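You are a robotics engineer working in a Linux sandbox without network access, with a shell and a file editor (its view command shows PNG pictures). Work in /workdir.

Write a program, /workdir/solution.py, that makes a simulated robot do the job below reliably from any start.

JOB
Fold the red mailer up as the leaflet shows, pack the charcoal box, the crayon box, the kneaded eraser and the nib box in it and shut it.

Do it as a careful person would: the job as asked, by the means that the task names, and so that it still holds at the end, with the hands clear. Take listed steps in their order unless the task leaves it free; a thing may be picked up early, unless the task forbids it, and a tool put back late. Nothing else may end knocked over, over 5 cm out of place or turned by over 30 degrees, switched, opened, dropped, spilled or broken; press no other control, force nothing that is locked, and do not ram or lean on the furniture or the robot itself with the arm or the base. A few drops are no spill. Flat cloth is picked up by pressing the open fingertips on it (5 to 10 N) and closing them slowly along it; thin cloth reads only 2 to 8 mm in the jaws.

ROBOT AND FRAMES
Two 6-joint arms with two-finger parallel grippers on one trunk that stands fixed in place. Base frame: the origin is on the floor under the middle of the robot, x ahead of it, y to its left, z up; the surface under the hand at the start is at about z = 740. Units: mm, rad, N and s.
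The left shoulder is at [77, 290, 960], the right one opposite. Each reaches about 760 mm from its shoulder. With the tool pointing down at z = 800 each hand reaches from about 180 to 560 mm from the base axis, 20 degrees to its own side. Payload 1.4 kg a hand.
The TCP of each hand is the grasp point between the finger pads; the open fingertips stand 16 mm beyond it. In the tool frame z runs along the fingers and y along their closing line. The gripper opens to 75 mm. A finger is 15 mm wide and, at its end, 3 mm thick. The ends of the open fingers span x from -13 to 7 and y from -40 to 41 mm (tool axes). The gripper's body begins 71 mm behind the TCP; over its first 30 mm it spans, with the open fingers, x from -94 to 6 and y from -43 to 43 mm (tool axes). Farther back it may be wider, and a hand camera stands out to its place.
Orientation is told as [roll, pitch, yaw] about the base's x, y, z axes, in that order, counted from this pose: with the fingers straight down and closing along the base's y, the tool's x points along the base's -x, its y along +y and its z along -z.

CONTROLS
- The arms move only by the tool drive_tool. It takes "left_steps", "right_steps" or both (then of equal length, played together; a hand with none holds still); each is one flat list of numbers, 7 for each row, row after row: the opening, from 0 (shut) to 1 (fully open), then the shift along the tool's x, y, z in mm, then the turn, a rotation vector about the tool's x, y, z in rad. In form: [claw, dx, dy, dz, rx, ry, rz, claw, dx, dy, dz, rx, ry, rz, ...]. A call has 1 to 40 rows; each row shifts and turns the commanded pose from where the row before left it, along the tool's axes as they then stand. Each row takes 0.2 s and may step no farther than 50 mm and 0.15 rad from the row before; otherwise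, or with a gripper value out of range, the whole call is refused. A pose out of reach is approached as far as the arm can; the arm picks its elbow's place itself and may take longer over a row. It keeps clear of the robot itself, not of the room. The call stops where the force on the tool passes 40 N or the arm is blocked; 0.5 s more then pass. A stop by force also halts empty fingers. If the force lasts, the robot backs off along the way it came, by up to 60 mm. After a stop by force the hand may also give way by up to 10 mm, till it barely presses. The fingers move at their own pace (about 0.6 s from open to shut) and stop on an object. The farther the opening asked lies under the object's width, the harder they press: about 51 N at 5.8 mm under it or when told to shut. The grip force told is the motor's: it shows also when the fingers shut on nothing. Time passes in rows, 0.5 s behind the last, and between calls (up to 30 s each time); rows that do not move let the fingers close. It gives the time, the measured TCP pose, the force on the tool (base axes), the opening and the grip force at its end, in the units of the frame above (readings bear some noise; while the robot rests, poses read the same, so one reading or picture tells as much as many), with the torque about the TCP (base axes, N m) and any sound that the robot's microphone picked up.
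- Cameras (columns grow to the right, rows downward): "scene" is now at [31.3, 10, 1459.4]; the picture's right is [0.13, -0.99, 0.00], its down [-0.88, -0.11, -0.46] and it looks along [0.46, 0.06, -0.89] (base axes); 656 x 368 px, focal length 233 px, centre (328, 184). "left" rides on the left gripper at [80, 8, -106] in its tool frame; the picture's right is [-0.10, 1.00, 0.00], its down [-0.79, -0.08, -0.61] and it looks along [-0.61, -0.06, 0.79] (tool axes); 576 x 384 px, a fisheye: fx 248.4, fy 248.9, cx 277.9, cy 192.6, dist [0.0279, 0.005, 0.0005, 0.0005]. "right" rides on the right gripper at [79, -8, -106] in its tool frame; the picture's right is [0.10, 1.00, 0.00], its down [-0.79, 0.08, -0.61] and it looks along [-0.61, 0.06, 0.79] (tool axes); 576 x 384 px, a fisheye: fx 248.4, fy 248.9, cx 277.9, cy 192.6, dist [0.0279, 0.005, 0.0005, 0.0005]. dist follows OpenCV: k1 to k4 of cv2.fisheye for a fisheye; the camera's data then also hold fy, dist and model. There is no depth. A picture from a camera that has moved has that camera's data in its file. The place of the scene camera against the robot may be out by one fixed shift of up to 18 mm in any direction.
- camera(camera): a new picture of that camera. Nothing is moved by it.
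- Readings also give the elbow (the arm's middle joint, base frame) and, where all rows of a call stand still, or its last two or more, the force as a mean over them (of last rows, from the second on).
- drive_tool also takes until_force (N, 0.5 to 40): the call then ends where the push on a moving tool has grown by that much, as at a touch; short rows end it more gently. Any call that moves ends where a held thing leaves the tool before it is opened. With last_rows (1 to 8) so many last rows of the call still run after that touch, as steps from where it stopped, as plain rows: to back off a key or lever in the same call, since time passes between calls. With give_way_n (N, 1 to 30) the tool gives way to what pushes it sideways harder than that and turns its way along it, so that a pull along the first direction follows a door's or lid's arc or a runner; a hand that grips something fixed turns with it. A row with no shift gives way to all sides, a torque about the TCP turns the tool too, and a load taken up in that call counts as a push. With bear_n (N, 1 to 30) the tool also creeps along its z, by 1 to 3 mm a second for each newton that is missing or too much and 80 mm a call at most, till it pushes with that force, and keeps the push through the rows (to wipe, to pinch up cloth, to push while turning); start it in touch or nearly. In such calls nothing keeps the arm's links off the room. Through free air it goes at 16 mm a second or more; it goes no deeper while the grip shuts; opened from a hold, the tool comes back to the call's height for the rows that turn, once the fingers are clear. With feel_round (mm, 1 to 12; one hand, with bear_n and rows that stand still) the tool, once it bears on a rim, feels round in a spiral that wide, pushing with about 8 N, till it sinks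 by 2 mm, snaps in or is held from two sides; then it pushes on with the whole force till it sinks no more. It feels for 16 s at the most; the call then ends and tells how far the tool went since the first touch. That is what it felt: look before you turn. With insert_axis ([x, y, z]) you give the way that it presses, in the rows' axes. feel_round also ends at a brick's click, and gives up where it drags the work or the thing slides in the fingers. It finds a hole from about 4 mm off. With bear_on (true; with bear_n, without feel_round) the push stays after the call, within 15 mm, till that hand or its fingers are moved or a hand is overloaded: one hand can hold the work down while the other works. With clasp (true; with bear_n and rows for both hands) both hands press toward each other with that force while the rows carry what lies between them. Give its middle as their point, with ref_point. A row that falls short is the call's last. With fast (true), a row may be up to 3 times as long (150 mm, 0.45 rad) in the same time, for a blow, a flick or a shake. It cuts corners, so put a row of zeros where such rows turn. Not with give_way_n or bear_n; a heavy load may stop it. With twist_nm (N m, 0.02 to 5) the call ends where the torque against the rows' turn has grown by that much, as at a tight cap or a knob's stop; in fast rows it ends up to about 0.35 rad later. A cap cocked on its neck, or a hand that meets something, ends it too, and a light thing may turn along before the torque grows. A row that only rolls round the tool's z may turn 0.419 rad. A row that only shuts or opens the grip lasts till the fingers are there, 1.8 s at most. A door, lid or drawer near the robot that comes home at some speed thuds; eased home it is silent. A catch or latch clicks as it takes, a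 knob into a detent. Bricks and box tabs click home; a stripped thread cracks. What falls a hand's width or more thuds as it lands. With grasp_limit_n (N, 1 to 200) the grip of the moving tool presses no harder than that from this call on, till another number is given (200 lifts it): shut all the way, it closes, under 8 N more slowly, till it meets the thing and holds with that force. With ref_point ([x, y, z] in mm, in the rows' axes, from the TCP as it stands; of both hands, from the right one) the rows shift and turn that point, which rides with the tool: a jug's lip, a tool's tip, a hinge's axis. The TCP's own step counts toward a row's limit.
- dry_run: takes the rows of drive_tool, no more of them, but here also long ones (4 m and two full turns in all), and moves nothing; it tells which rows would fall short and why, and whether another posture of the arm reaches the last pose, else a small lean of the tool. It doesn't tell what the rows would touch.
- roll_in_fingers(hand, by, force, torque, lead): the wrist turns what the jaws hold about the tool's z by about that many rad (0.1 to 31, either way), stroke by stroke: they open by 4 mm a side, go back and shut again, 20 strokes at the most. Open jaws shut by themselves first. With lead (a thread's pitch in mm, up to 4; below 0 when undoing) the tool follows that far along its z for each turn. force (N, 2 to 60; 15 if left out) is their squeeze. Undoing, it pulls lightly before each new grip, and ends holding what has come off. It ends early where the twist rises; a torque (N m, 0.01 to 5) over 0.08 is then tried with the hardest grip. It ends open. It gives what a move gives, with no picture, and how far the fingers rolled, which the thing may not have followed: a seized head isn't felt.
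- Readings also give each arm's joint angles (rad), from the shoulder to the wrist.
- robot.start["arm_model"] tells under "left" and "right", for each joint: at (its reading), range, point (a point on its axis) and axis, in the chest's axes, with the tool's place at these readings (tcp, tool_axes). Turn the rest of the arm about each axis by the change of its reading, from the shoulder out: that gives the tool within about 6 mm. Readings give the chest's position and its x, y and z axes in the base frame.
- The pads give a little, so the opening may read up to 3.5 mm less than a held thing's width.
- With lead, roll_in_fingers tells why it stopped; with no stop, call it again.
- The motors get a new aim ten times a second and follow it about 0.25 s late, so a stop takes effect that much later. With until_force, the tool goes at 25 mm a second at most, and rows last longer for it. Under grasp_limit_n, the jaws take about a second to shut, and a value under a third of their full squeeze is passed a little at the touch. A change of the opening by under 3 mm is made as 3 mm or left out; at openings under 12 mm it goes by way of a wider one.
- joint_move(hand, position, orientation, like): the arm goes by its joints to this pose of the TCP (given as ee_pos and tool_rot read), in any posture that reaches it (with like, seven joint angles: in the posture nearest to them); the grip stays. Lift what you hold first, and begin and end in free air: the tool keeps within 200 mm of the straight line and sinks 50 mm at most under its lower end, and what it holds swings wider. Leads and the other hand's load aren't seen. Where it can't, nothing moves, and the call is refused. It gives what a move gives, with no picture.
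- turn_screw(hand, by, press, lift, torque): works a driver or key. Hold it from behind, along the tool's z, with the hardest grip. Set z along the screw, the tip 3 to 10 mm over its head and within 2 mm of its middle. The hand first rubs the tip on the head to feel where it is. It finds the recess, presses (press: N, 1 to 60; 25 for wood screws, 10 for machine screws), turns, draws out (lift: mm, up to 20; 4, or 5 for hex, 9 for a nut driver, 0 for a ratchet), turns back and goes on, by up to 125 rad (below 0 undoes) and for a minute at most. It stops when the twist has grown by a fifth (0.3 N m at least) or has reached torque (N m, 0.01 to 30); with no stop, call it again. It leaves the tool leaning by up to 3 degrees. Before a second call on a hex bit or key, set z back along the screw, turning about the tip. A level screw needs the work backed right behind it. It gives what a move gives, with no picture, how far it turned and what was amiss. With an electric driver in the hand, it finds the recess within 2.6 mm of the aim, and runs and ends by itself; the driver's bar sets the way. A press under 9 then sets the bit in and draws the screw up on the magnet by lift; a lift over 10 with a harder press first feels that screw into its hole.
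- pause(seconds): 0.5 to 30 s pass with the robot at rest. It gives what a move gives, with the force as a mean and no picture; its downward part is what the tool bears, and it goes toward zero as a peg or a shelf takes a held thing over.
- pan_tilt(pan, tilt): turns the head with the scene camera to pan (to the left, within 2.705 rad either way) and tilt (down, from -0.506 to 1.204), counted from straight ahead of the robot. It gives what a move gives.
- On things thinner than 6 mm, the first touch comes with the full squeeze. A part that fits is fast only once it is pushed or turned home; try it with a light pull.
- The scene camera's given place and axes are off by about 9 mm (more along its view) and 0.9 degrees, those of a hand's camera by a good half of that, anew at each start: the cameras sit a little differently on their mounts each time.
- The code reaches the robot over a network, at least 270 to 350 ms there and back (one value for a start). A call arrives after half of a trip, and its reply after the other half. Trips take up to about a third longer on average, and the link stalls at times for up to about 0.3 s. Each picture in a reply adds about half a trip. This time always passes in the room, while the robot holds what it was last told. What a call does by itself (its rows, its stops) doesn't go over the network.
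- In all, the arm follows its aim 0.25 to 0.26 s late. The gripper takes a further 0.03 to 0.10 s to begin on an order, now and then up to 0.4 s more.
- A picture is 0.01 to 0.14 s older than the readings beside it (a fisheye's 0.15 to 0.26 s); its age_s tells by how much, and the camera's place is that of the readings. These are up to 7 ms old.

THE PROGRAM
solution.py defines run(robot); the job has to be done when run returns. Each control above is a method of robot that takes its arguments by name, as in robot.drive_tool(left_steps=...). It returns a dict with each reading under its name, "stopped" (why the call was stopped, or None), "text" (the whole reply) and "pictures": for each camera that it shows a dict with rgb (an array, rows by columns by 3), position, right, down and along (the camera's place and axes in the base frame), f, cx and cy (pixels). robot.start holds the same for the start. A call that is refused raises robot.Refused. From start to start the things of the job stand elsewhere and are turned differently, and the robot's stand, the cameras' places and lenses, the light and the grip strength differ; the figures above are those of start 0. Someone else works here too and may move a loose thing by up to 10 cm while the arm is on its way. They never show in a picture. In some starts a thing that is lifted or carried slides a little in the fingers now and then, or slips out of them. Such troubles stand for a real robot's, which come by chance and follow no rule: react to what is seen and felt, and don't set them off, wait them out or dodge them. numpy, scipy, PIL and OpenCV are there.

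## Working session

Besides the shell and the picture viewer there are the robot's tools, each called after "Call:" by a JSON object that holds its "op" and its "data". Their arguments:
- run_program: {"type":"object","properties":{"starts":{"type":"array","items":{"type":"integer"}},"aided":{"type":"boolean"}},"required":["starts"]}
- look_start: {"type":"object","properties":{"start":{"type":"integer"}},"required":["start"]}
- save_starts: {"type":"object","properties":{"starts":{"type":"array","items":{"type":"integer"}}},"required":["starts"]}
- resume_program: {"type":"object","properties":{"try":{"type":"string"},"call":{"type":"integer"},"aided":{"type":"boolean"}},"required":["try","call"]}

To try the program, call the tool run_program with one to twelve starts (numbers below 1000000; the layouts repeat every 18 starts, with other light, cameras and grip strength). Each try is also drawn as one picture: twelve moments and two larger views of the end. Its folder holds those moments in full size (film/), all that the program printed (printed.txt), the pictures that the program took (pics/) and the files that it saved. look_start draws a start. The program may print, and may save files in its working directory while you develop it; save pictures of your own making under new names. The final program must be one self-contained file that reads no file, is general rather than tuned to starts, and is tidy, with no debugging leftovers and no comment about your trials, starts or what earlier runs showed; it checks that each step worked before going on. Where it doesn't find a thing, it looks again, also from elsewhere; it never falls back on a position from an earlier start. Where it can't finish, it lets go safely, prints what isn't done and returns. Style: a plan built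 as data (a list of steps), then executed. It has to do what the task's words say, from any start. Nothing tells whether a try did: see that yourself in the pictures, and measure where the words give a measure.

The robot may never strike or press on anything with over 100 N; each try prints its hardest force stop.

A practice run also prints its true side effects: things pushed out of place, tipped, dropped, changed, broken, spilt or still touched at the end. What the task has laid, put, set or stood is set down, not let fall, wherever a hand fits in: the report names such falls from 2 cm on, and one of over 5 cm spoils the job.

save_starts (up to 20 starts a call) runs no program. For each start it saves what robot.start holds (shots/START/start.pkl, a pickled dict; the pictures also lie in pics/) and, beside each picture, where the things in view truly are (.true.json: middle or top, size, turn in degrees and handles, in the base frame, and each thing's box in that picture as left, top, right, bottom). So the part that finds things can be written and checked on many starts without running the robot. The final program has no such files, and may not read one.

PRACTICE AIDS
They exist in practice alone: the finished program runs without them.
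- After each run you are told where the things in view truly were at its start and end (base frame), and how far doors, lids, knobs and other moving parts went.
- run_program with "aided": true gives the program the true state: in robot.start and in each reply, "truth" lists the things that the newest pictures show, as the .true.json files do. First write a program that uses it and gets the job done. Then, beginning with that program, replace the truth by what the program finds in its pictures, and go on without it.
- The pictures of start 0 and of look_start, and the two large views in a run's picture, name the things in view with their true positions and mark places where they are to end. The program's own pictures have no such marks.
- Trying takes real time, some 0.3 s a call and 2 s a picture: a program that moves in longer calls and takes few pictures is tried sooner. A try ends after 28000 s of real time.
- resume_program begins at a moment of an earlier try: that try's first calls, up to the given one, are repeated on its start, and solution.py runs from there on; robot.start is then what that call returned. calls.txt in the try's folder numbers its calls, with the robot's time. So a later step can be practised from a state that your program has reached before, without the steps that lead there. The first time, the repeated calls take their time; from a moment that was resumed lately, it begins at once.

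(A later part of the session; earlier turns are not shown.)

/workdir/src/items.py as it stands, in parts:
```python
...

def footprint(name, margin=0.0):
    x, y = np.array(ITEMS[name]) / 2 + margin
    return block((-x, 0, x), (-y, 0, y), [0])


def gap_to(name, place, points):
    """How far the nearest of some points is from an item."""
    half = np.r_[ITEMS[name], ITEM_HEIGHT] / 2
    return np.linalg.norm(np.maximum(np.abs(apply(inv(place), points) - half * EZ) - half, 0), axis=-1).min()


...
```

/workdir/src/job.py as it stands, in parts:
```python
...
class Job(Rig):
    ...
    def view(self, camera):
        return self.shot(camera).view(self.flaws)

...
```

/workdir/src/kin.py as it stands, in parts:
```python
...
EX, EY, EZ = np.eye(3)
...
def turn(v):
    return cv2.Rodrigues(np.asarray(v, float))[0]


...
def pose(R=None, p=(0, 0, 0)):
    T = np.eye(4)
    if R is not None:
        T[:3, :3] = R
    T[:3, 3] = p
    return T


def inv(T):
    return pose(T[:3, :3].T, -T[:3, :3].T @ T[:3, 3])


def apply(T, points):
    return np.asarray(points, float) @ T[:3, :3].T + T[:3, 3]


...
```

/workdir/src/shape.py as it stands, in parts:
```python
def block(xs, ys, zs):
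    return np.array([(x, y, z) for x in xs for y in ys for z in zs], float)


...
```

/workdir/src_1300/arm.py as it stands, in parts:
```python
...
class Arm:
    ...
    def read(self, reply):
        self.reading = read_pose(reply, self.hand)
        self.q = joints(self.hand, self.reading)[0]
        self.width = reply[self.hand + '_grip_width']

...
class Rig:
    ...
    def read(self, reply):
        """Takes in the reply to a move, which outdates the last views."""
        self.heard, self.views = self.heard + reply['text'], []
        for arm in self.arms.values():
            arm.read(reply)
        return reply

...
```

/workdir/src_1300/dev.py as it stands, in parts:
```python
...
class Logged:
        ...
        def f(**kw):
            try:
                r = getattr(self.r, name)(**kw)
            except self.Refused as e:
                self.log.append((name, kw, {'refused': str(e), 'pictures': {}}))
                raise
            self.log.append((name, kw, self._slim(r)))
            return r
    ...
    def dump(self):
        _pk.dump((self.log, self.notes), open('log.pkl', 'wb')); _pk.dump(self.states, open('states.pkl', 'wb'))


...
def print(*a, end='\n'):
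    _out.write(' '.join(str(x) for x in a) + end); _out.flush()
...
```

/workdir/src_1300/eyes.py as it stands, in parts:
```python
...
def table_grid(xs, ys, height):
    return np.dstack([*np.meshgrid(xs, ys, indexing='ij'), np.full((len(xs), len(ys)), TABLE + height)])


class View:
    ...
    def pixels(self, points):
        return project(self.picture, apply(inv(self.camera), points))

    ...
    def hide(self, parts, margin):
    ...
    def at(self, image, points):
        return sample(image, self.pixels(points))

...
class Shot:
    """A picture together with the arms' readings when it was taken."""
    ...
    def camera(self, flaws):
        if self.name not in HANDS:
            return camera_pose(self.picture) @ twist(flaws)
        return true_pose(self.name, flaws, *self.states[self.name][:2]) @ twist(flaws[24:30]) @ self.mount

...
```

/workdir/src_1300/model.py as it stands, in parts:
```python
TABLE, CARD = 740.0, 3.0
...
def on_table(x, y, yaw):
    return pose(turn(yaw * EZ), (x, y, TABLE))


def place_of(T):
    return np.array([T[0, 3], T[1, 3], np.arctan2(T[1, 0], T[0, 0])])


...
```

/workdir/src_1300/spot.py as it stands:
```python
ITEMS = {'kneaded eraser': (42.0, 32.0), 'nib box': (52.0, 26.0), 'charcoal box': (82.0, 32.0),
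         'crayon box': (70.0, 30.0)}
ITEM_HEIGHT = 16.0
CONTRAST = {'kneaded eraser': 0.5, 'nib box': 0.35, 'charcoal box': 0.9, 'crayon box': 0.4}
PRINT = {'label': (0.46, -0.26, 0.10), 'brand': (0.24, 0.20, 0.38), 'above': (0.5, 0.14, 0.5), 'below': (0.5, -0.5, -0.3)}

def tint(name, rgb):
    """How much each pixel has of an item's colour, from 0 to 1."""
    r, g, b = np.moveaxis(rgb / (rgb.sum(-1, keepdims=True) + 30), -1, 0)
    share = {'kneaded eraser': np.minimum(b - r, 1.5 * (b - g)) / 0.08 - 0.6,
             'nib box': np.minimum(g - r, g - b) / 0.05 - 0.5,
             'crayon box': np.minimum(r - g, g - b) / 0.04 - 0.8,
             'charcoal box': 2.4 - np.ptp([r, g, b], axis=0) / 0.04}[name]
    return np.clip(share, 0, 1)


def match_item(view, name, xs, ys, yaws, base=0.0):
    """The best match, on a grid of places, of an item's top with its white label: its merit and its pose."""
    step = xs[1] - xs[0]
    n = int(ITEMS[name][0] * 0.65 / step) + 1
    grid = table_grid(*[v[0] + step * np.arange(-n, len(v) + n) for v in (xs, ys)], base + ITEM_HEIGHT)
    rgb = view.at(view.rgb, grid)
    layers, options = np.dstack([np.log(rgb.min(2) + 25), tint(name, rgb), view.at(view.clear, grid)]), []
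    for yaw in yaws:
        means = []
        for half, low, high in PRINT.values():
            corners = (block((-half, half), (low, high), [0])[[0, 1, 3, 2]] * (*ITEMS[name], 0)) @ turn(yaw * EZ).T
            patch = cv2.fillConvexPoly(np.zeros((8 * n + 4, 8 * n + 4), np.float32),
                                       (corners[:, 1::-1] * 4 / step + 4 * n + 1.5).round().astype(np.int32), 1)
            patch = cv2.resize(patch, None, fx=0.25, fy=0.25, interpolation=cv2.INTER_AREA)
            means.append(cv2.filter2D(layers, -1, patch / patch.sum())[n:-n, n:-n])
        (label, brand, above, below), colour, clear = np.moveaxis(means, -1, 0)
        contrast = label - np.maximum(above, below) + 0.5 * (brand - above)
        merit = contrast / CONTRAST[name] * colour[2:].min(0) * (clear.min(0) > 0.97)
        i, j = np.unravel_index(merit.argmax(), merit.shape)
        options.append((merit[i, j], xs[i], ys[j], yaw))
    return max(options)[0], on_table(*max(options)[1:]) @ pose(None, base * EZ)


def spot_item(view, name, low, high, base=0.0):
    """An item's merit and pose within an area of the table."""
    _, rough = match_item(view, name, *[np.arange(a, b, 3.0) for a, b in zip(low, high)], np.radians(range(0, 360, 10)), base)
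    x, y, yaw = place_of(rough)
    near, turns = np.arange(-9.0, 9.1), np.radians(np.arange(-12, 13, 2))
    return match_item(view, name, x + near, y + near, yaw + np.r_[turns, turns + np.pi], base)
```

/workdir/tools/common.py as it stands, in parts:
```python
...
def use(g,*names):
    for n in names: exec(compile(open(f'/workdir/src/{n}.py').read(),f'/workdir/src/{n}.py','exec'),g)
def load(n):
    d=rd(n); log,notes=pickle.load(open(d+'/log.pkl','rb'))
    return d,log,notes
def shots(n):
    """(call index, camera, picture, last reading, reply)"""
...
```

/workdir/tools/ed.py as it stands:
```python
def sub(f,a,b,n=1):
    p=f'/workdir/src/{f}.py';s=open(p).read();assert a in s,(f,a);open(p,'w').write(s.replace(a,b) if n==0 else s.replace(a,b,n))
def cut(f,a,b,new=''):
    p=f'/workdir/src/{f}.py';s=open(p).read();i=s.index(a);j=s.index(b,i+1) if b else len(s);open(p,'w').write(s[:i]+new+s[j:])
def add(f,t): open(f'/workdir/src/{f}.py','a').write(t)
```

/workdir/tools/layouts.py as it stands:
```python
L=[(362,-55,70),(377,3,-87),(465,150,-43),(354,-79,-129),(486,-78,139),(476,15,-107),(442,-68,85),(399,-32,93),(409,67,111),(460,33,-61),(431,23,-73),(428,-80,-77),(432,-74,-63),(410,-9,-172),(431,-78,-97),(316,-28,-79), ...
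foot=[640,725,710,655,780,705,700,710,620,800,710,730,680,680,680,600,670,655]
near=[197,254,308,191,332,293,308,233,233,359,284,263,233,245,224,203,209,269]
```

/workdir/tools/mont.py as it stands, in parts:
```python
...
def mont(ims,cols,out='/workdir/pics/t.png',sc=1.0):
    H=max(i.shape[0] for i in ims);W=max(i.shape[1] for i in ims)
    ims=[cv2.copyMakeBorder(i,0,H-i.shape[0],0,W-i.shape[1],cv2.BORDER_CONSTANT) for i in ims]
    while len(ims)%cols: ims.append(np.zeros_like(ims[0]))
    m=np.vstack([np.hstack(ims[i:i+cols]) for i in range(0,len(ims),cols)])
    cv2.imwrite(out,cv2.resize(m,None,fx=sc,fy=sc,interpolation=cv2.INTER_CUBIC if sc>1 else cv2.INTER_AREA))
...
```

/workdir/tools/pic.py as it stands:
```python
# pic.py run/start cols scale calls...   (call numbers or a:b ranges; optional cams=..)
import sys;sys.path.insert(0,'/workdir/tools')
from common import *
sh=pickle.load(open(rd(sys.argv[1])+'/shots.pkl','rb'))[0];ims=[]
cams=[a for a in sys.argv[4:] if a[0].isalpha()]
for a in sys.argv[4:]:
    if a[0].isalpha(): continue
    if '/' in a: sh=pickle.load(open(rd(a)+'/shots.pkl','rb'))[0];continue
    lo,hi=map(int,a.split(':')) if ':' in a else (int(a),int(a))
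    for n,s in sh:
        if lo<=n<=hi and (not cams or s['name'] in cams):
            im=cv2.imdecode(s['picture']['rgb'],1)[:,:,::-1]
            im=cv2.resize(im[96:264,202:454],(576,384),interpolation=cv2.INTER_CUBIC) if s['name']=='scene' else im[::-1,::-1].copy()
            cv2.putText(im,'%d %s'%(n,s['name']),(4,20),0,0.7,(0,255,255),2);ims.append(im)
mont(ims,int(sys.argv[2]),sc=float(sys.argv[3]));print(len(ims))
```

View /workdir/pics/t.png

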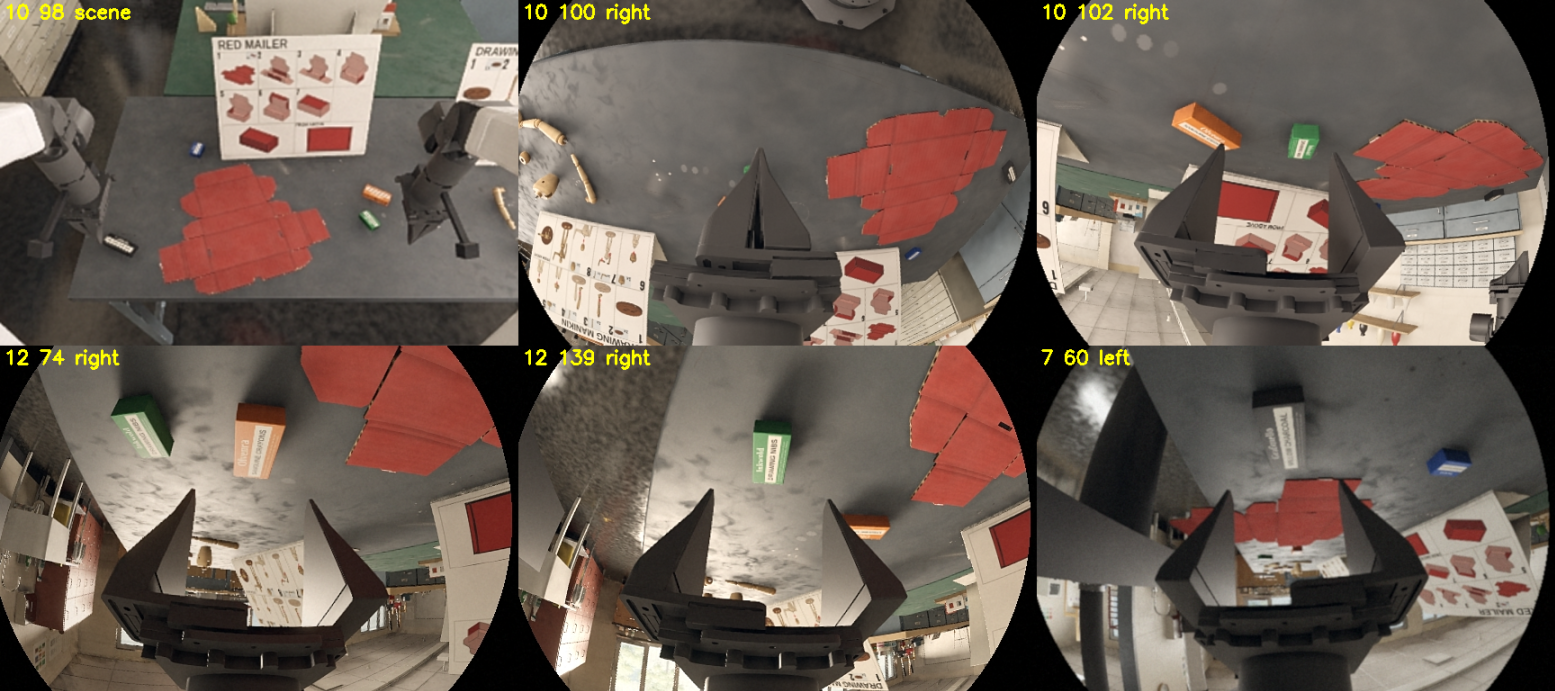

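```bash
cd /workdir && cat > tools/itemdata.py <<'E'
import sys;sys.path.insert(0,'/workdir/tools')
from common import *
use(globals(),'kin','cam','model','calib','shape','eyes','track','spot')
from layouts import foot,near
def mk(s,fl):
    S=Shot.__new__(Shot);S.__dict__.update(s);S.picture=dict(s['picture'],rgb=cv2.imdecode(s['picture']['rgb'],1));return S.view(fl)
if __name__=='__main__':
  D=[]
  for d in sorted(sum([glob.glob('/workdir/runs/%s_start*'%r) for r in sys.argv[1:]],[])):
    sh,lk,fl,off=pickle.load(open(d+'/shots.pkl','rb'));log,_=pickle.load(open(d+'/log.pkl','rb'));st=int(d.split('start')[1])
    ends=[n for n,nv,*_ in lk if nv==3];ends=ends[:1]+ends[3:4]+ends[-6:-5]
    for n,s in sh:
        if n<58 or n>=len(log): continue
        above=s['name']!='scene' and s['states'][s['name']][2]>72 and log[n-1][0]=='drive_tool' and any('grasp_limit_n' in l[1] and l[1]['grasp_limit_n']==8 for l in log[n:n+5])
        if not(above or n==58 or any(e-3<n<=e for e in ends)): continue
        T={t['name']:off@on_table(*t['centre'][:2],np.radians(t['yaw'])) for t in log[n][2].get('truth',[]) if t['name'] in ITEMS and t['centre'][2]<749.5}
        if above and T:
            v=mk(s,fl);k=min(T,key=lambda k:np.linalg.norm(v.pixels(T[k][None,:3,3])[0]-(278,130)));T={k:T[k]}
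        D.append((d[-11:],n,'above' if above else 'scene' if s['name']=='scene' else 'home',s,fl,T,near[st%18],foot[st%18]))
  pickle.dump(D,open('/tmp/items.pkl','wb'));print(len(D),Counter(x[2] for x in D))
E
python tools/itemdata.py 087 092; python - <<'E'
import sys;sys.path.insert(0,'/workdir/tools')
from itemdata import *
D=pickle.load(open('/tmp/items.pkl','rb'))
rows=[]
for kind in ('scene','above'):
  for name in ITEMS:
    r=[];seen=set()
    for d,n,k,s,fl,T,ne,fo in D:
        if k==kind and name in T and d not in seen:
            seen.add(d);v=mk(s,fl)
            G=apply(T[name],np.dstack([*np.meshgrid(np.arange(-60,60,1.),np.arange(-40,40,1.),indexing='ij'),np.full((120,80),16.)]))
            r.append(v.at(v.rgb,G).astype(np.uint8)[:,:,::-1])
    rows.append(np.hstack(r+[np.zeros((120,80,3),np.uint8)]*(18-len(r))))
cv2.imwrite('/workdir/pics/t.png',np.vstack(rows))
E
```

```text
285 Counter({'above': 108, 'home': 106, 'scene': 71})
```

View /workdir/pics/t.png

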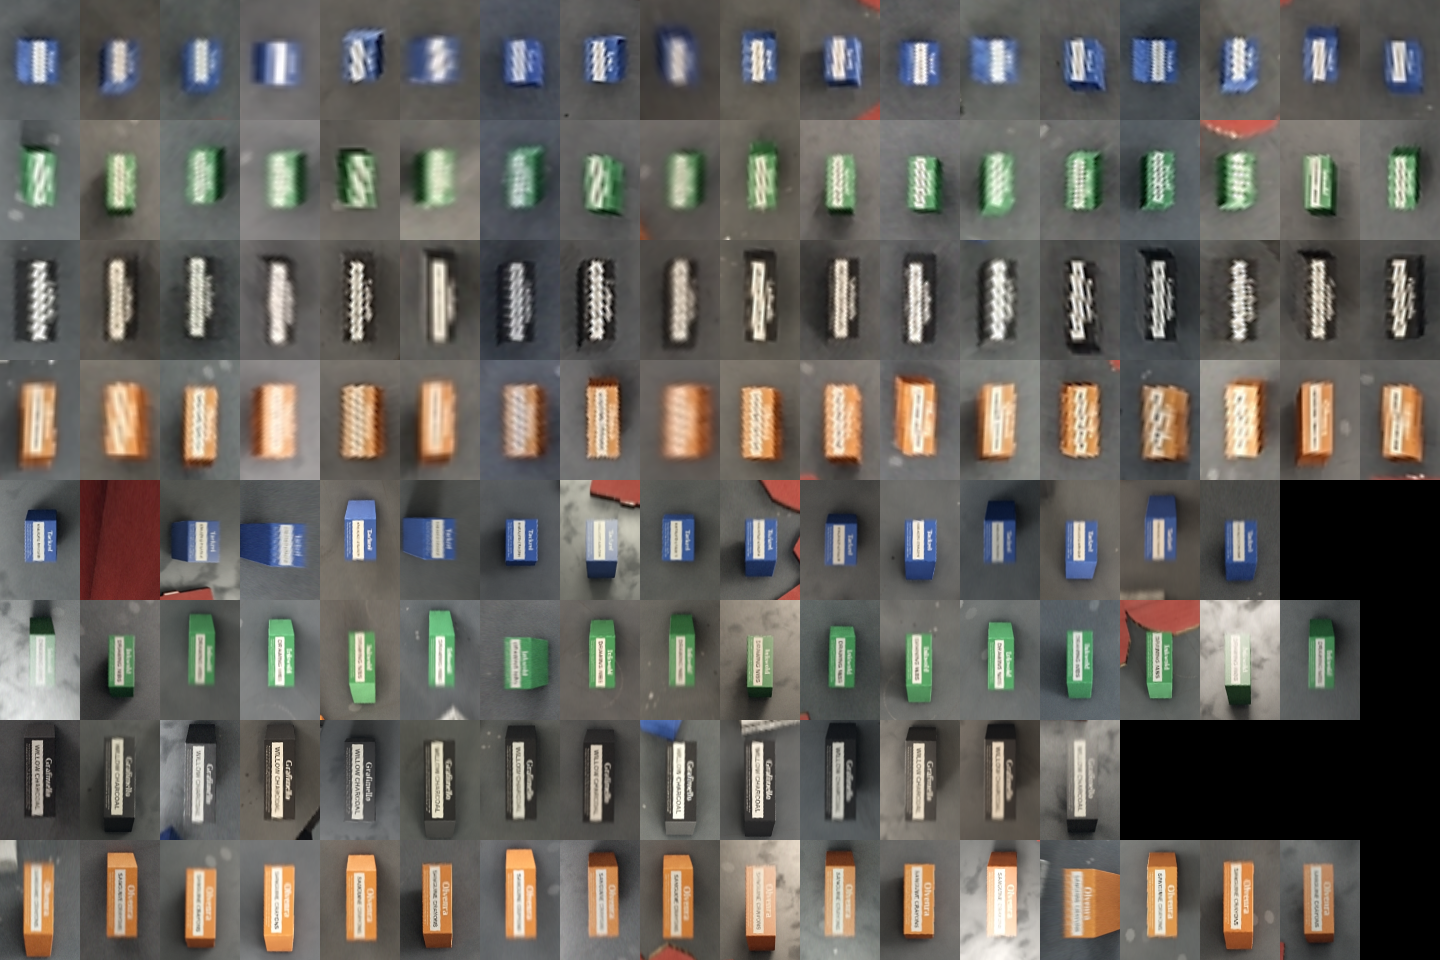

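```bash
cd /workdir && cat > tools/itemeval.py <<'E'
import sys;sys.path.insert(0,'/workdir/tools')
from itemdata import *
from multiprocessing import Pool
cv2.setNumThreads(1)
D=pickle.load(open('/tmp/items.pkl','rb'))
def one(x):
    d,n,k,s,fl,T,ne,fo=x;v=mk(s,fl);out=[]
    for name,P in T.items():
        pts=apply(P,block(*[(-h/2,0,h/2) for h in ITEMS[name]],(0,16)))
        if v.at(v.clear,pts).min()<0.99 or v.at(v.red,pts).mean()>0.3 and name!='crayon box': continue
        lo,hi=np.array((ne+10,-470.)),np.array((fo+70,470.))
        if k=='above': lo,hi=np.maximum(lo,P[:2,3]-130),np.minimum(hi,P[:2,3]+130)
        if k=='home' and np.linalg.norm(v.camera[:2,3]-P[:2,3])>330: continue
        m,p=spot_item(v,name,P[:2,3]-25,P[:2,3]+25);e=place_of(inv(P)@p)*[1,1,57.3];e[2]=(e[2]+90)%180-90
        w=copy.copy(v);w.clear=v.clear.copy();w.hide([pts],3);f,q=spot_item(w,name,lo,hi)
        out.append((k,name,m,e,f,d,n,q[:2,3]))
    return out
R=sum(Pool(2).map(one,[x for x in D if x[2] in sys.argv[1]]),[])
for k in ('scene','above','home'):
    for name in ITEMS:
        r=[x for x in R if x[:2]==(k,name)]
        if not r: continue
        m=np.sort([x[2] for x in r]);e=np.abs([x[3] for x in r]);f=sorted(r,key=lambda x:-x[4])
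        print(k,name[:4],len(r),'true',m[[0,1,2,len(m)//2]],'false',np.array([x[4] for x in f[:3]]),f[0][5][-2:],f[0][6],f[0][7].round(),'err90',np.percentile(e,90,0).round(),'max',e.max(0).round())
E
time python tools/itemeval.py scene,above,home
```

```text
scene knea 61 true [0.54 0.55 0.64 1.2 ] false [0.08 0.07 0.06] t0 78 [263. 325.] err90 [3. 3. 3.] max [6. 4. 4.]
scene nib  54 true [0.2  0.23 0.23 0.93] false [0. 0. 0.] t3 58 [525. 473.] err90 [6. 4. 3.] max [ 8.  6. 76.]
scene char 53 true [0.52 0.57 0.59 1.02] false [0.44 0.44 0.39] t2 58 [755. -55.] err90 [2. 3. 2.] max [4. 4. 4.]
scene cray 38 true [0.15 0.38 0.4  1.03] false [0.49 0.47 0.46] 16 421 [ 619. -113.] err90 [5. 5. 4.] max [ 7.  7. 59.]
above knea 21 true [0.12 0.56 0.98 1.31] false [0. 0. 0.] t4 124 [625.   4.] err90 [4. 2. 2.] max [10.  8.  3.]
above nib  33 true [0.17 0.18 0.58 1.63] false [0. 0. 0.] t7 434 [ 331. -386.] err90 [5. 2. 2.] max [14.  3.  4.]
above char 20 true [0.52 0.7  0.75 1.11] false [0.26 0.26 0.26] t1 499 [418. 453.] err90 [3. 2. 2.] max [3. 2. 2.]
above cray 32 true [0.37 0.52 0.96 1.7 ] false [0.04 0.03 0.03] 11 84 [ 369. -269.] err90 [4. 3. 2.] max [14.  4.  2.]
home knea 15 true [1.23 1.26 1.39 1.51] false [0. 0. 0.] t2 408 [488. 440.] err90 [4. 3. 1.] max [4. 5. 2.]
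home nib  21 true [1.23 1.23 1.25 1.44] false [0. 0. 0.] 12 98 [ 345. -272.] err90 [4. 3. 2.] max [6. 3. 2.]
home char 18 true [0.93 0.97 0.97 1.05] false [0.33 0.33 0.31] t8 102 [672. -47.] err90 [4. 3. 2.] max [4. 3. 2.]
home cray 31 true [0.75 0.88 0.98 1.4 ] false [0.76 0.32 0.17] 11 465 [782. 218.] err90 [3. 3. 3.] max [4. 4. 3.]
real	4m58.022s
user	9m28.658s
sys	0m0.248s
```

```bash
cd /workdir && python - <<'E'
import sys;sys.path.insert(0,'tools')
from ed import *
cut('spot','def match_item(',None,'''def stencil(points, step, n):
    """How much of each cell of a grid round the origin the hull of some points covers."""
    hull = cv2.convexHull((points[:, 1::-1] * 4 / step + 4 * n + 1.5).round().astype(np.int32))
    fine = cv2.fillConvexPoly(np.zeros((8 * n + 4, 8 * n + 4), np.float32), hull, 1)
    return cv2.resize(fine, None, fx=0.25, fy=0.25, interpolation=cv2.INTER_AREA)


def match_item(view, name, xs, ys, yaws, base, foot=0.0):
    """An item's best match on a grid of places, by its colour and white label; its foot shows shifted from its top."""
    step, size = xs[1] - xs[0], np.array([*ITEMS[name], 0])
    n = int((np.linalg.norm(size) / 2 + np.abs(foot).max() + 10) / step)
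    grid = table_grid(*[v[0] + step * np.arange(-n, len(v) + n) for v in (xs, ys)], base + ITEM_HEIGHT)
    rgb, options = view.at(view.rgb, grid), []
    white, colour, clear = np.log(rgb.min(2) + 25), tint(name, rgb), view.at(view.clear, grid)

    def mean(layer, area):
        return cv2.filter2D(layer, -1, area / area.sum())[n:-n, n:-n]
    for yaw in yaws:
        R = turn(yaw * EZ)
        label, brand, above, below = [stencil(block((-half, half), span, [0]) * size @ R.T, step, n) for half, *span in PRINT.values()]
        body, round_it = [stencil(np.vstack([top, top + foot]), step, n) for top in (footprint(name, m) @ R.T for m in (0, 7))]
        upper = mean(white, above)
        contrast = (mean(white, label) - np.maximum(upper, mean(white, below)) + 0.5 * (mean(white, brand) - upper)) / CONTRAST[name]
        if name == 'charcoal box':
            merit = contrast * np.minimum(mean(colour, above), mean(colour, below))
        else:
            merit = np.maximum(contrast + 0.7, 0) * (mean(colour, body - label) - mean(colour, round_it - body))
        merit *= mean(clear, label + above + below) > 0.97
        i, j = np.unravel_index(merit.argmax(), merit.shape)
        options.append((merit[i, j], xs[i], ys[j], yaw))
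    return max(options)


def spot_item(view, name, low, high, base=0.0):
    """An item's merit and pose within an area of the table."""
    merit, x, y, yaw = match_item(view, name, *[np.arange(a, b, 4.0) for a, b in zip(low, high)], np.radians(range(0, 360, 15)), base)
    sight = view.camera[:3, 3] - (x, y, TABLE + base)
    foot = np.clip(sight * ITEM_HEIGHT / sight[2], -45, 45) * (1, 1, 0)
    for near, turns in ((np.arange(-18.0, 19, 2), range(0, 360, 10)), (np.arange(-4.0, 5), range(-6, 7, 2))):
        merit, x, y, yaw = match_item(view, name, x + near, y + near, yaw + np.radians(turns), base, foot)
    return merit, on_table(x, y, yaw) @ pose(None, base * EZ)
''')
cut('items','def footprint(','def gap_to(')
sub('spot','def tint(','''def footprint(name, margin=0.0):
    x, y = np.array(ITEMS[name]) / 2 + margin
    return block((-x, 0, x), (-y, 0, y), [0])


def tint(''')
s=open('tools/itemeval.py').read()
s=s.replace("w.hide([pts],3);f,q=spot_item(w,name,lo,hi)","w.hide([pts],3);w.hide([block((fo-3,fo+40),(-300,200),(740,990))],2);f,q=spot_item(w,name,lo,hi) if len(sys.argv)>2 else (0,p)")
open('tools/itemeval.py','w').write(s)
E
time python tools/itemeval.py scene,above,home f
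```

```text
scene knea 61 true [0.92 0.94 0.94 1.45] false [0.12 0.06 0.05] t0 146 [247. 361.] err90 [3. 2. 2.] max [5. 4. 3.]
scene nib  54 true [0.83 0.85 0.86 1.43] false [0. 0. 0.] t3 58 [525. 475.] err90 [3. 2. 2.] max [4. 3. 3.]
scene char 53 true [0.52 0.57 0.59 1.02] false [0.35 0.35 0.35] 11 463 [ 676. -186.] err90 [2. 3. 2.] max [4. 4. 4.]
scene cray 38 true [0.76 0.77 0.85 1.24] false [0.3  0.3  0.25] t8 58 [468. 437.] err90 [4. 3. 2.] max [4. 3. 3.]
above knea 21 true [0.4  1.17 1.39 1.77] false [0.15 0.09 0.03] t4 124 [692.  29.] err90 [4. 2. 3.] max [6. 8. 4.]
above nib  33 true [0.37 0.41 0.94 2.08] false [0.09 0.08 0.05] t5 69 [ 523. -149.] err90 [5. 2. 1.] max [7. 3. 2.]
above char 20 true [0.52 0.7  0.75 1.12] false [0.26 0.26 0.23] t1 499 [418. 453.] err90 [3. 2. 2.] max [3. 2. 2.]
above cray 32 true [0.61 0.85 1.43 2.04] false [0.11 0.1  0.09] 14 74 [ 457. -446.] err90 [6. 2. 2.] max [6. 4. 2.]
home knea 15 true [1.62 1.64 1.73 1.91] false [0.05 0.02 0.01] 13 69 [236. 263.] err90 [5. 2. 1.] max [5. 3. 2.]
home nib  21 true [1.76 1.77 1.77 1.88] false [0. 0. 0.] 13 70 [ 254. -328.] err90 [4. 3. 2.] max [6. 4. 2.]
home char 18 true [0.93 0.96 0.96 1.05] false [0.31 0.31 0.31] 12 97 [ 409. -312.] err90 [4. 3. 2.] max [4. 3. 2.]
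home cray 31 true [1.35 1.49 1.56 1.85] false [0.31 0.26 0.2 ] 11 465 [802. 486.] err90 [4. 3. 2.] max [5. 4. 2.]
real	2m57.417s
user	5m43.218s
sys	0m0.272s
```

```bash
cd /workdir && cat > /tmp/c.py <<'E'
import sys;sys.path.insert(0,'/workdir/tools')
from itemdata import *
from multiprocessing import Pool
cv2.setNumThreads(1)
def one(d):
    sh,lk,fl,off=pickle.load(open(d+'/shots.pkl','rb'));log,_=pickle.load(open(d+'/log.pkl','rb'));out=[]
    for n,nv,before,cr,box,ang,tr in lk:
        if nv<3 or min(ang['wing L'],ang['wing R'])<80 or ang['lid']>0: continue
        T={}
        for l in log[:n+1]: T.update({t['name']:t for t in l[2].get('truth',[]) if t['name'] in ITEMS})
        for m,s in sh:
            if n-nv<m<=n and s['name']=='scene':
                v=mk(s,fl);rgb=v.rgb
                for name in ITEMS:
                  P=off@on_table(*T[name]['centre'][:2],np.radians(T[name]['yaw']));ins=(abs(place_of(inv(box)@P)[:2])<(90,50)).all()
                  for k in (1.1,1.28,1.5):
                    v.rgb=rgb*np.float32([1.8,1.8*k,1.8*k])
                    me,p=spot_item(v,name,box[:2,3]-(30,75),box[:2,3]+(30,75),3)
                    out.append((name,k,ins,me,np.linalg.norm(p[:2,3]-P[:2,3]),place_of(inv(box)@P)))
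    return out
R=sum(Pool(2).map(one,glob.glob('runs/092_*')+glob.glob('runs/087_*')),[])
for name in ITEMS:
    for k in (1.1,1.28,1.5):
        t=np.sort([r[3] for r in R if r[:3]==(name,k,True)]);f=np.sort([r[3] for r in R if r[:3]==(name,k,False)]);e=np.sort([r[4] for r in R if r[:3]==(name,k,True)])
        print(name[:4],k,len(t),'true',t[[0,1,2,len(t)//2]],'false',f[-3:],'err',e[[len(e)//2,-1]])
    P=np.array([r[5] for r in R if r[:3]==(name,k,True)]);P[:,2]=np.degrees(P[:,2])%180-90;print('   where',P.mean(0),P.min(0),P.max(0))
E
time python /tmp/c.py; sed -n '/shut the lid/,$p' runs/092_start6/out.txt | cut -c1-150
```

```text
knea 1.1 52 true [1.1  1.12 1.2  1.72] false [0.   0.   0.02] err [2.54 5.79]
knea 1.28 52 true [1.37 1.37 1.38 1.84] false [0.   0.   0.01] err [2.54 5.03]
knea 1.5 52 true [1.31 1.32 1.32 1.78] false [0.   0.   0.03] err [2.49 5.82]
   where [-60.58   4.16   0.27] [-64.78   1.06  -0.99] [-57.55   8.83   2.33]
nib  1.1 42 true [0.74 0.86 0.92 1.78] false [0. 0. 0.] err [3.52 7.41]
nib  1.28 42 true [1.36 1.4  1.51 2.15] false [0.01 0.01 0.04] err [3.53 6.95]
nib  1.5 42 true [1.43 1.45 1.59 2.1 ] false [0.09 0.1  0.14] err [3.52 6.49]
   where [64.48  2.68  0.06] [61.97 -1.51 -1.51] [67.22  7.99  1.85]
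char 1.1 28 true [0.19 0.2  0.21 0.61] false [0.13 0.13 0.14] err [1.92 4.87]
char 1.28 28 true [0.37 0.4  0.48 0.9 ] false [0.1 0.1 0.1] err [1.25 4.17]
char 1.5 28 true [0.23 0.32 0.43 0.68] false [0.06 0.08 0.09] err [ 1.27 43.68]
   where [-17.54   5.    -0.25] [-21.77   2.65  -1.14] [-14.81   7.33   0.22]
cray 1.1 13 true [1.04 1.05 1.08 1.44] false [0.83 0.99 1.05] err [3.52 7.45]
cray 1.28 13 true [0.6  0.78 0.79 1.  ] false [0.44 0.45 0.64] err [ 4.22 10.09]
cray 1.5 13 true [0.27 0.28 0.31 0.42] false [0.44 0.47 0.55] err [ 8.13 33.04]
   where [26.31  3.32  0.49] [24.    0.27 -0.95] [28.98  6.59  1.89]
== 448 shut the lid t=1097
 450 hold l off [ 2 -2 -4] F [ -3  -2 -14] w 0.0 | true [-3 -3  0]  
 453 touch r off [ 2  0 -1] F [0 0 0] w 73.9 | true [-3 -3 -1]  
 456 lid51 r off [ 1 -1  0] F [ 0 -2 -2] w 73.9 | true [-3 -4 -1]  {'lid': 46}
 459 squeezed r off [  3 -11  -4] F [ 0  2 -3] w 30.4 | true [ -7 -13  -6]  {'lid': 55, 'tuck': 132}
 462 in r off [ 1 -7  5] F [ 0  3 -9] w 30.6 | true [ -7 -13  -6]  {'wing L': 99, 'lid': 64}
 465 free r off [0 0 5] F [ 0  1 -5] w 45.3 | true [ -7 -13  -6]  {'tuck': 118}
 468 down r off [-1  6 18] F [ 0 -1 -9] w 46.2 | true [ -7 -13  -6]  {'tuck': 112}
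 471 press r off [-1  6 17] F [  0   0 -18] w 46.6 | true [ -7 -13  -6]  {'lid': 68}
 474 press r off [-1  7 13] F [  0   0 -25] w 47.8 | true [ -7 -13  -6]  {'wing L': 104, 'lid': 79, 'tuck': 104}
 484 look q 0.80 moved [-1 -8 -3] {'lid': 45, 'tuck': 80} | true [ 0 -2 -1]  {'wing L': 95, 'lid': 45, 'tuck': 80}
== 484 shut the lid t=1152
 486 hold l off [-1  1 -2] F [ -1  -1 -17] w 0.0 | true [ 0 -2 -1]  
 489 touch r off [2 0 0] F [ 0  0 -1] w 74.6 | true [ 0 -2 -1]  
 492 lid51 r off [1 2 0] F [ 0 -1  0] w 74.6 | true [ 0 -2 -1]  {'lid': 52}
 495 squeezed r off [  1 -13  -3] F [ 0  2 -2] w 31.8 | true [ 0 -1  0]  {'lid': 65, 'tuck': 93}
 498 in r off [  1 -13  -3] F [ 0  2 -5] w 32.2 | true [ 0 -1  0]  {'lid': 76, 'tuck': 84}
 501 free r off [ 1 -3 -2] F [ 0  0 -2] w 45.1 | true [ 0 -1  0]  {'tuck': 80}
 504 down r off [0 4 6] F [ 0 -1 -4] w 45.1 | true [ 0 -1  0]  {'lid': 82, 'tuck': 69}
 507 press r off [0 4 4] F [  0   0 -12] w 45.0 | true [ 0 -1  0]  {'tuck': 60}
 510 press r off [0 4 3] F [  0   0 -22] w 44.8 | true [ 0 -1  0]  {'lid': 86, 'tuck': 47}
 520 look q 0.83 moved [ 0 -1  0] {'lid': 51, 'tuck': 64} | true [ 0 -2 -1]  {'lid': 52, 'tuck': 64}
== 520 shut the lid t=1205
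 522 hold l off [-1 -1 -2] F [ -1  -1 -17] w 0.0 | true [ 0 -2 -1]  
 525 touch r off [ 1 -1 -1] F [0 0 0] w 73.9 | true [ 0 -2 -1]  
 528 lid51 r off [ 1 -1 -1] F [ 0  0 -1] w 73.9 | true [ 0 -2 -1]  {'lid': 55}
 531 squeezed r off [  3 -12  -5] F [0 2 0] w 31.8 | true [ 0 -1  0]  {'lid': 68, 'tuck': 90}
 534 in r off [  2 -13  -2] F [ 0  2 -4] w 32.2 | true [ 0 -1  0]  {'lid': 76, 'tuck': 84}
 537 free r off [ 2 -3 -3] F [0 0 0] w 45.1 | true [ 0 -1  0]  {'tuck': 80}
 540 down r off [2 3 5] F [-1  0 -5] w 45.1 | true [ 0 -1  0]  {'lid': 83, 'tuck': 68}
 543 press r off [2 3 4] F [ -1   0 -12] w 45.0 | true [ 0 -1  0]  {'tuck': 58}
 546 press r off [2 3 3] F [  0   0 -22] w 44.8 | true [ 0 -1  0]  {'lid': 86, 'tuck': 48}
 556 look q 0.85 moved [0 0 0] {'lid': 51, 'tuck': 64} | true [ 0 -3  0]  {'lid': 52, 'tuck': 64}
FAILED shut the lid
cpu 140
real	2m32.088s
user	4m9.658s
sys	0m0.899s
```

```bash
cd /workdir && for s in 0 1 2 5 7 11 14 17; do sed -n '/shut the lid/,$p' runs/092_start$s/out.txt | grep -E " (hold|squeezed|in|down) " | sed 's/^ *[0-9]* //; s/  */ /g; s/ [lr] off//; s/| true//; s/ w [0-9.]*//' | tr -d "'" | tr '\n' ' '; echo; done; python tools/pic.py 092_start6 4 0.62 450 454:455 460:461 463:464 472 left right
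```

```text
hold [0 1 0] F [ 0 0 -18]  [ 1 -1 0]  squeezed [ 1 -11 -6] F [ 0 1 -3]  [ 2 -8 -4] {lid: 57, tuck: 124} in [ 2 -9 0] F [ 0 2 -6]  [ 2 -7 -4] {lid: 71, tuck: 118} down [-1 4 3] F [ 0 -1 -2]  [ 2 -7 -4] {lid: 85, tuck: 94} 
hold [1 0 0] F [ -1 -1 -18]  [ 1 -3 0]  squeezed [ 1 -12 -6] F [ 0 1 -3]  [ 3 -10 -4] {lid: 56, tuck: 125} in [ 0 -10 -1] F [ 0 2 -6]  [ 3 -10 -4] {lid: 72, tuck: 121} down [-1 3 3] F [ 0 -1 -3]  [ 3 -10 -4] {lid: 84, tuck: 95} 
hold [1 2 1] F [ -1 -1 -17]  [ 0 -4 0]  squeezed [ 3 -10 -5] F [ 0 1 -3]  [ 2 -9 -3] {lid: 58, tuck: 122} in [ 1 -10 -1] F [ 0 2 -6]  [ 2 -9 -3] {lid: 73, tuck: 116} down [1 5 4] F [ 0 -1 -4]  [ 2 -9 -3] {lid: 84, tuck: 95} 
hold [-1 2 -1] F [ 0 -1 -17]  [ 0 -3 0]  squeezed [ 3 -8 -4] F [ 0 2 -4]  [ 2 -10 -4] {lid: 54, tuck: 130} in [ 3 -6 2] F [-1 2 -7]  [ 2 -10 -4] {lid: 68, tuck: 127} down [1 4 4] F [-1 0 -4]  [ 2 -9 -4] {lid: 83, tuck: 96} 
hold [ 3 -1 0] F [ -1 -1 -17]  [-1 -2 -1]  squeezed [ 2 -11 -6] F [ 0 1 -2]  [ 1 -9 -5] {lid: 58, tuck: 124} in [ 2 -10 0] F [ 0 2 -6]  [ 1 -9 -5] {lid: 71, tuck: 121} down [1 3 4] F [ 0 0 -4]  [ 1 -9 -5] {lid: 83, tuck: 96} 
hold [ 0 -1 0] F [ 0 0 -19]  [-1 -3 0]  squeezed [ 3 -8 -5] F [ 0 1 -2]  [ 1 -7 -3] {lid: 57, tuck: 124} in [ 2 -9 -1] F [-1 2 -5]  [ 1 -7 -3] {lid: 72, tuck: 118} down [1 4 3] F [ 0 -1 -3]  [ 1 -7 -3] {lid: 84, tuck: 95} 
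hold [ 0 -1 1] F [ 0 0 -19]  [ 0 -4 0]  squeezed [ 2 -11 -6] F [ 0 2 -4]  [ 3 -10 -4] {lid: 59, tuck: 123} in [ 2 -10 -3] F [ 0 1 -5]  [ 3 -10 -4] {lid: 75, tuck: 118} down [1 4 3] F [ 0 -1 -3]  [ 3 -10 -4] {lid: 86, tuck: 94} 
hold [-2 3 0] F [ 0 -1 -18]  [ 1 -3 0]  squeezed [ 3 -10 -6] F [ 0 1 -2]  [ 2 -9 -3] {lid: 60, tuck: 122} in [ 2 -10 -3] F [ 0 2 -5]  [ 2 -9 -3] {lid: 75, tuck: 116} down [1 3 3] F [ 0 -1 -3]  [ 2 -9 -3] {lid: 85, tuck: 94} Traceback (most recent call last):
  File "/workdir/tools/pic.py", line 4, in <module>
    sh=pickle.load(open(rd(sys.argv[1])+'/shots.pkl','rb'))[0];ims=[]
                        ~~^^^^^^^^^^^^^
  File "/workdir/tools/mont.py", line 6, in rd
    return sorted(glob.glob(f'/workdir/runs/{int(a[0]):03d}_'+('start'+a[1] if len(a)>1 else '*')))[0]
                                             ~~~^^^^^^
ValueError: invalid literal for int() with base 10: '092_start6'
```

View /workdir/pics/t.png

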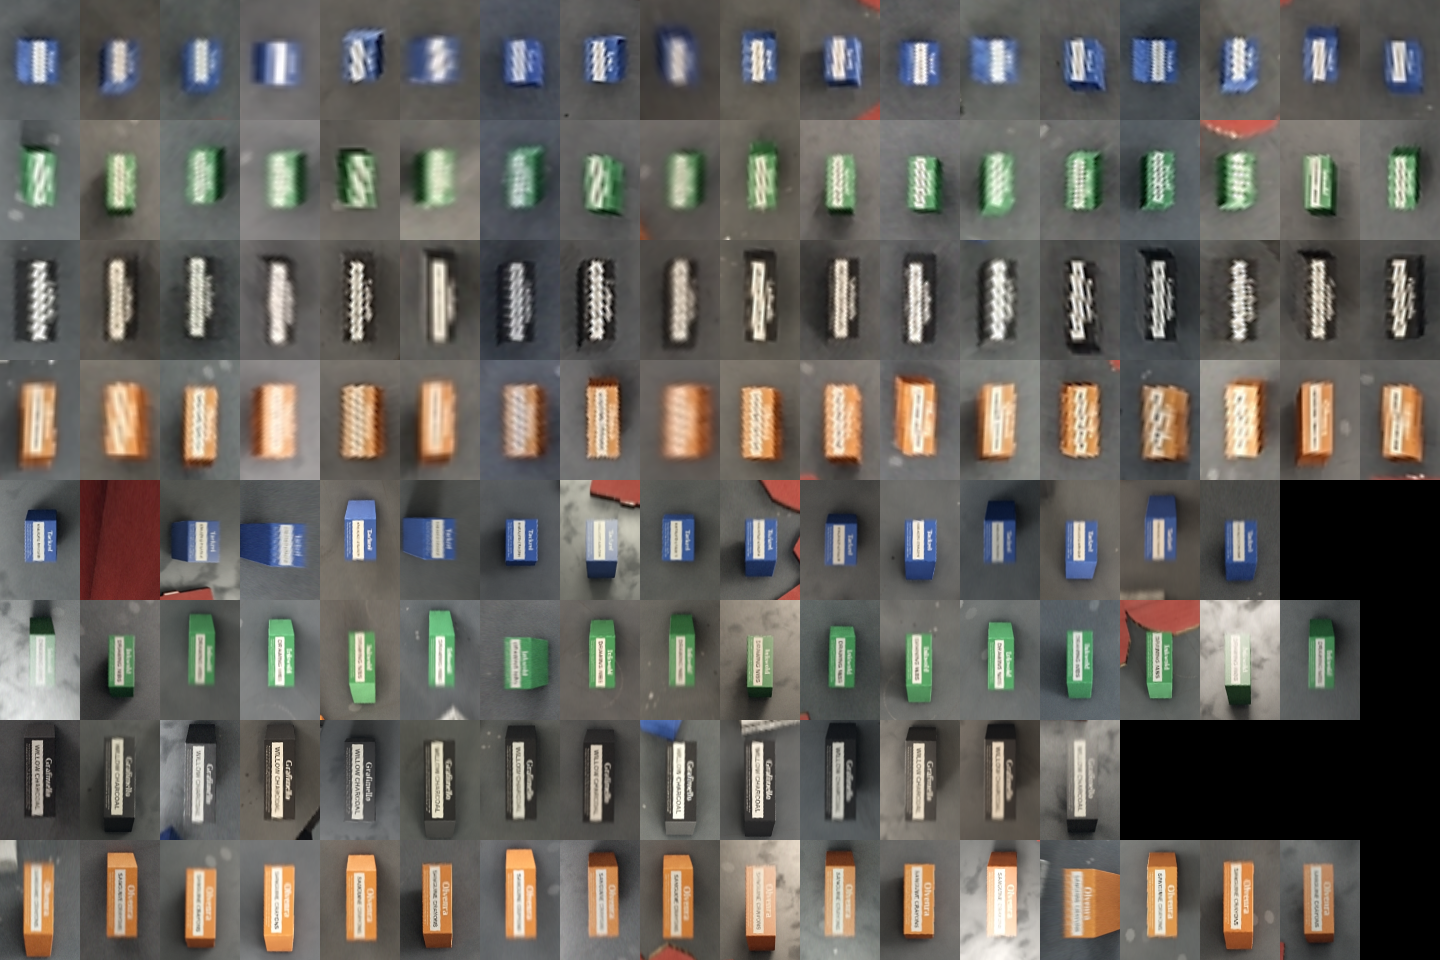

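```bash
cd /workdir && python tools/pic.py 92/6 3 0.7 450 455 461 473 92/7 410:425 left; sed -n '/shut the lid/,+1p' runs/092_start7/out.txt | cut -c1-100;  python tools/pic.py 92/6 3 0.7 450 455 461 473 left
```

```text
2
== 480 shut the lid t=1270
 482 hold l off [ 3 -1  0] F [ -1  -1 -17] w 0.0 | true [-1 -2 -1]  Traceback (most recent call last):
  File "/workdir/tools/pic.py", line 15, in <module>
    mont(ims,int(sys.argv[2]),sc=float(sys.argv[3]));print(len(ims))
    ~~~~^^^^^^^^^^^^^^^^^^^^^^^^^^^^^^^^^^^^^^^^^^^^
  File "/workdir/tools/mont.py", line 8, in mont
    H=max(i.shape[0] for i in ims);W=max(i.shape[1] for i in ims)
ValueError: max() iterable argument is empty
```

View /workdir/pics/t.png

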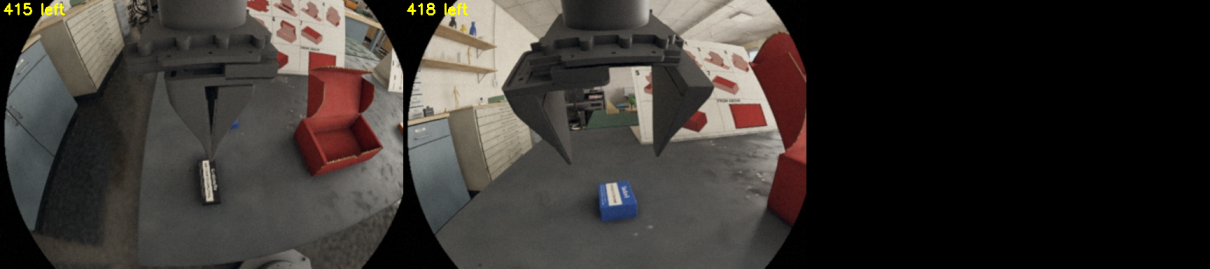

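```bash
cd /workdir && python - <<'E'
import sys;sys.path.insert(0,'/workdir/tools')
from common import *
ims=[]
for st,n0 in ((6,450),(7,482)):
    sh=pickle.load(open('runs/092_start%d/shots.pkl'%st,'rb'))[0]
    L=[(n,s) for n,s in sh if n>=n0 and s['name']=='left']
    for n,s in [L[i] for i in (0,2,3,4)]:
        im=cv2.imdecode(s['picture']['rgb'],1)[::-1,::-1,::-1][110:350,170:450]
        im=np.clip(cv2.resize(im,None,fx=1.35,fy=1.35,interpolation=cv2.INTER_CUBIC)*1.6,0,255).astype(np.uint8)
        cv2.putText(im,'%d %d'%(st,n),(4,20),0,0.7,(0,255,255),2);ims.append(im)
mont(ims,4,sc=1)
E
```

```text
(no output)
```

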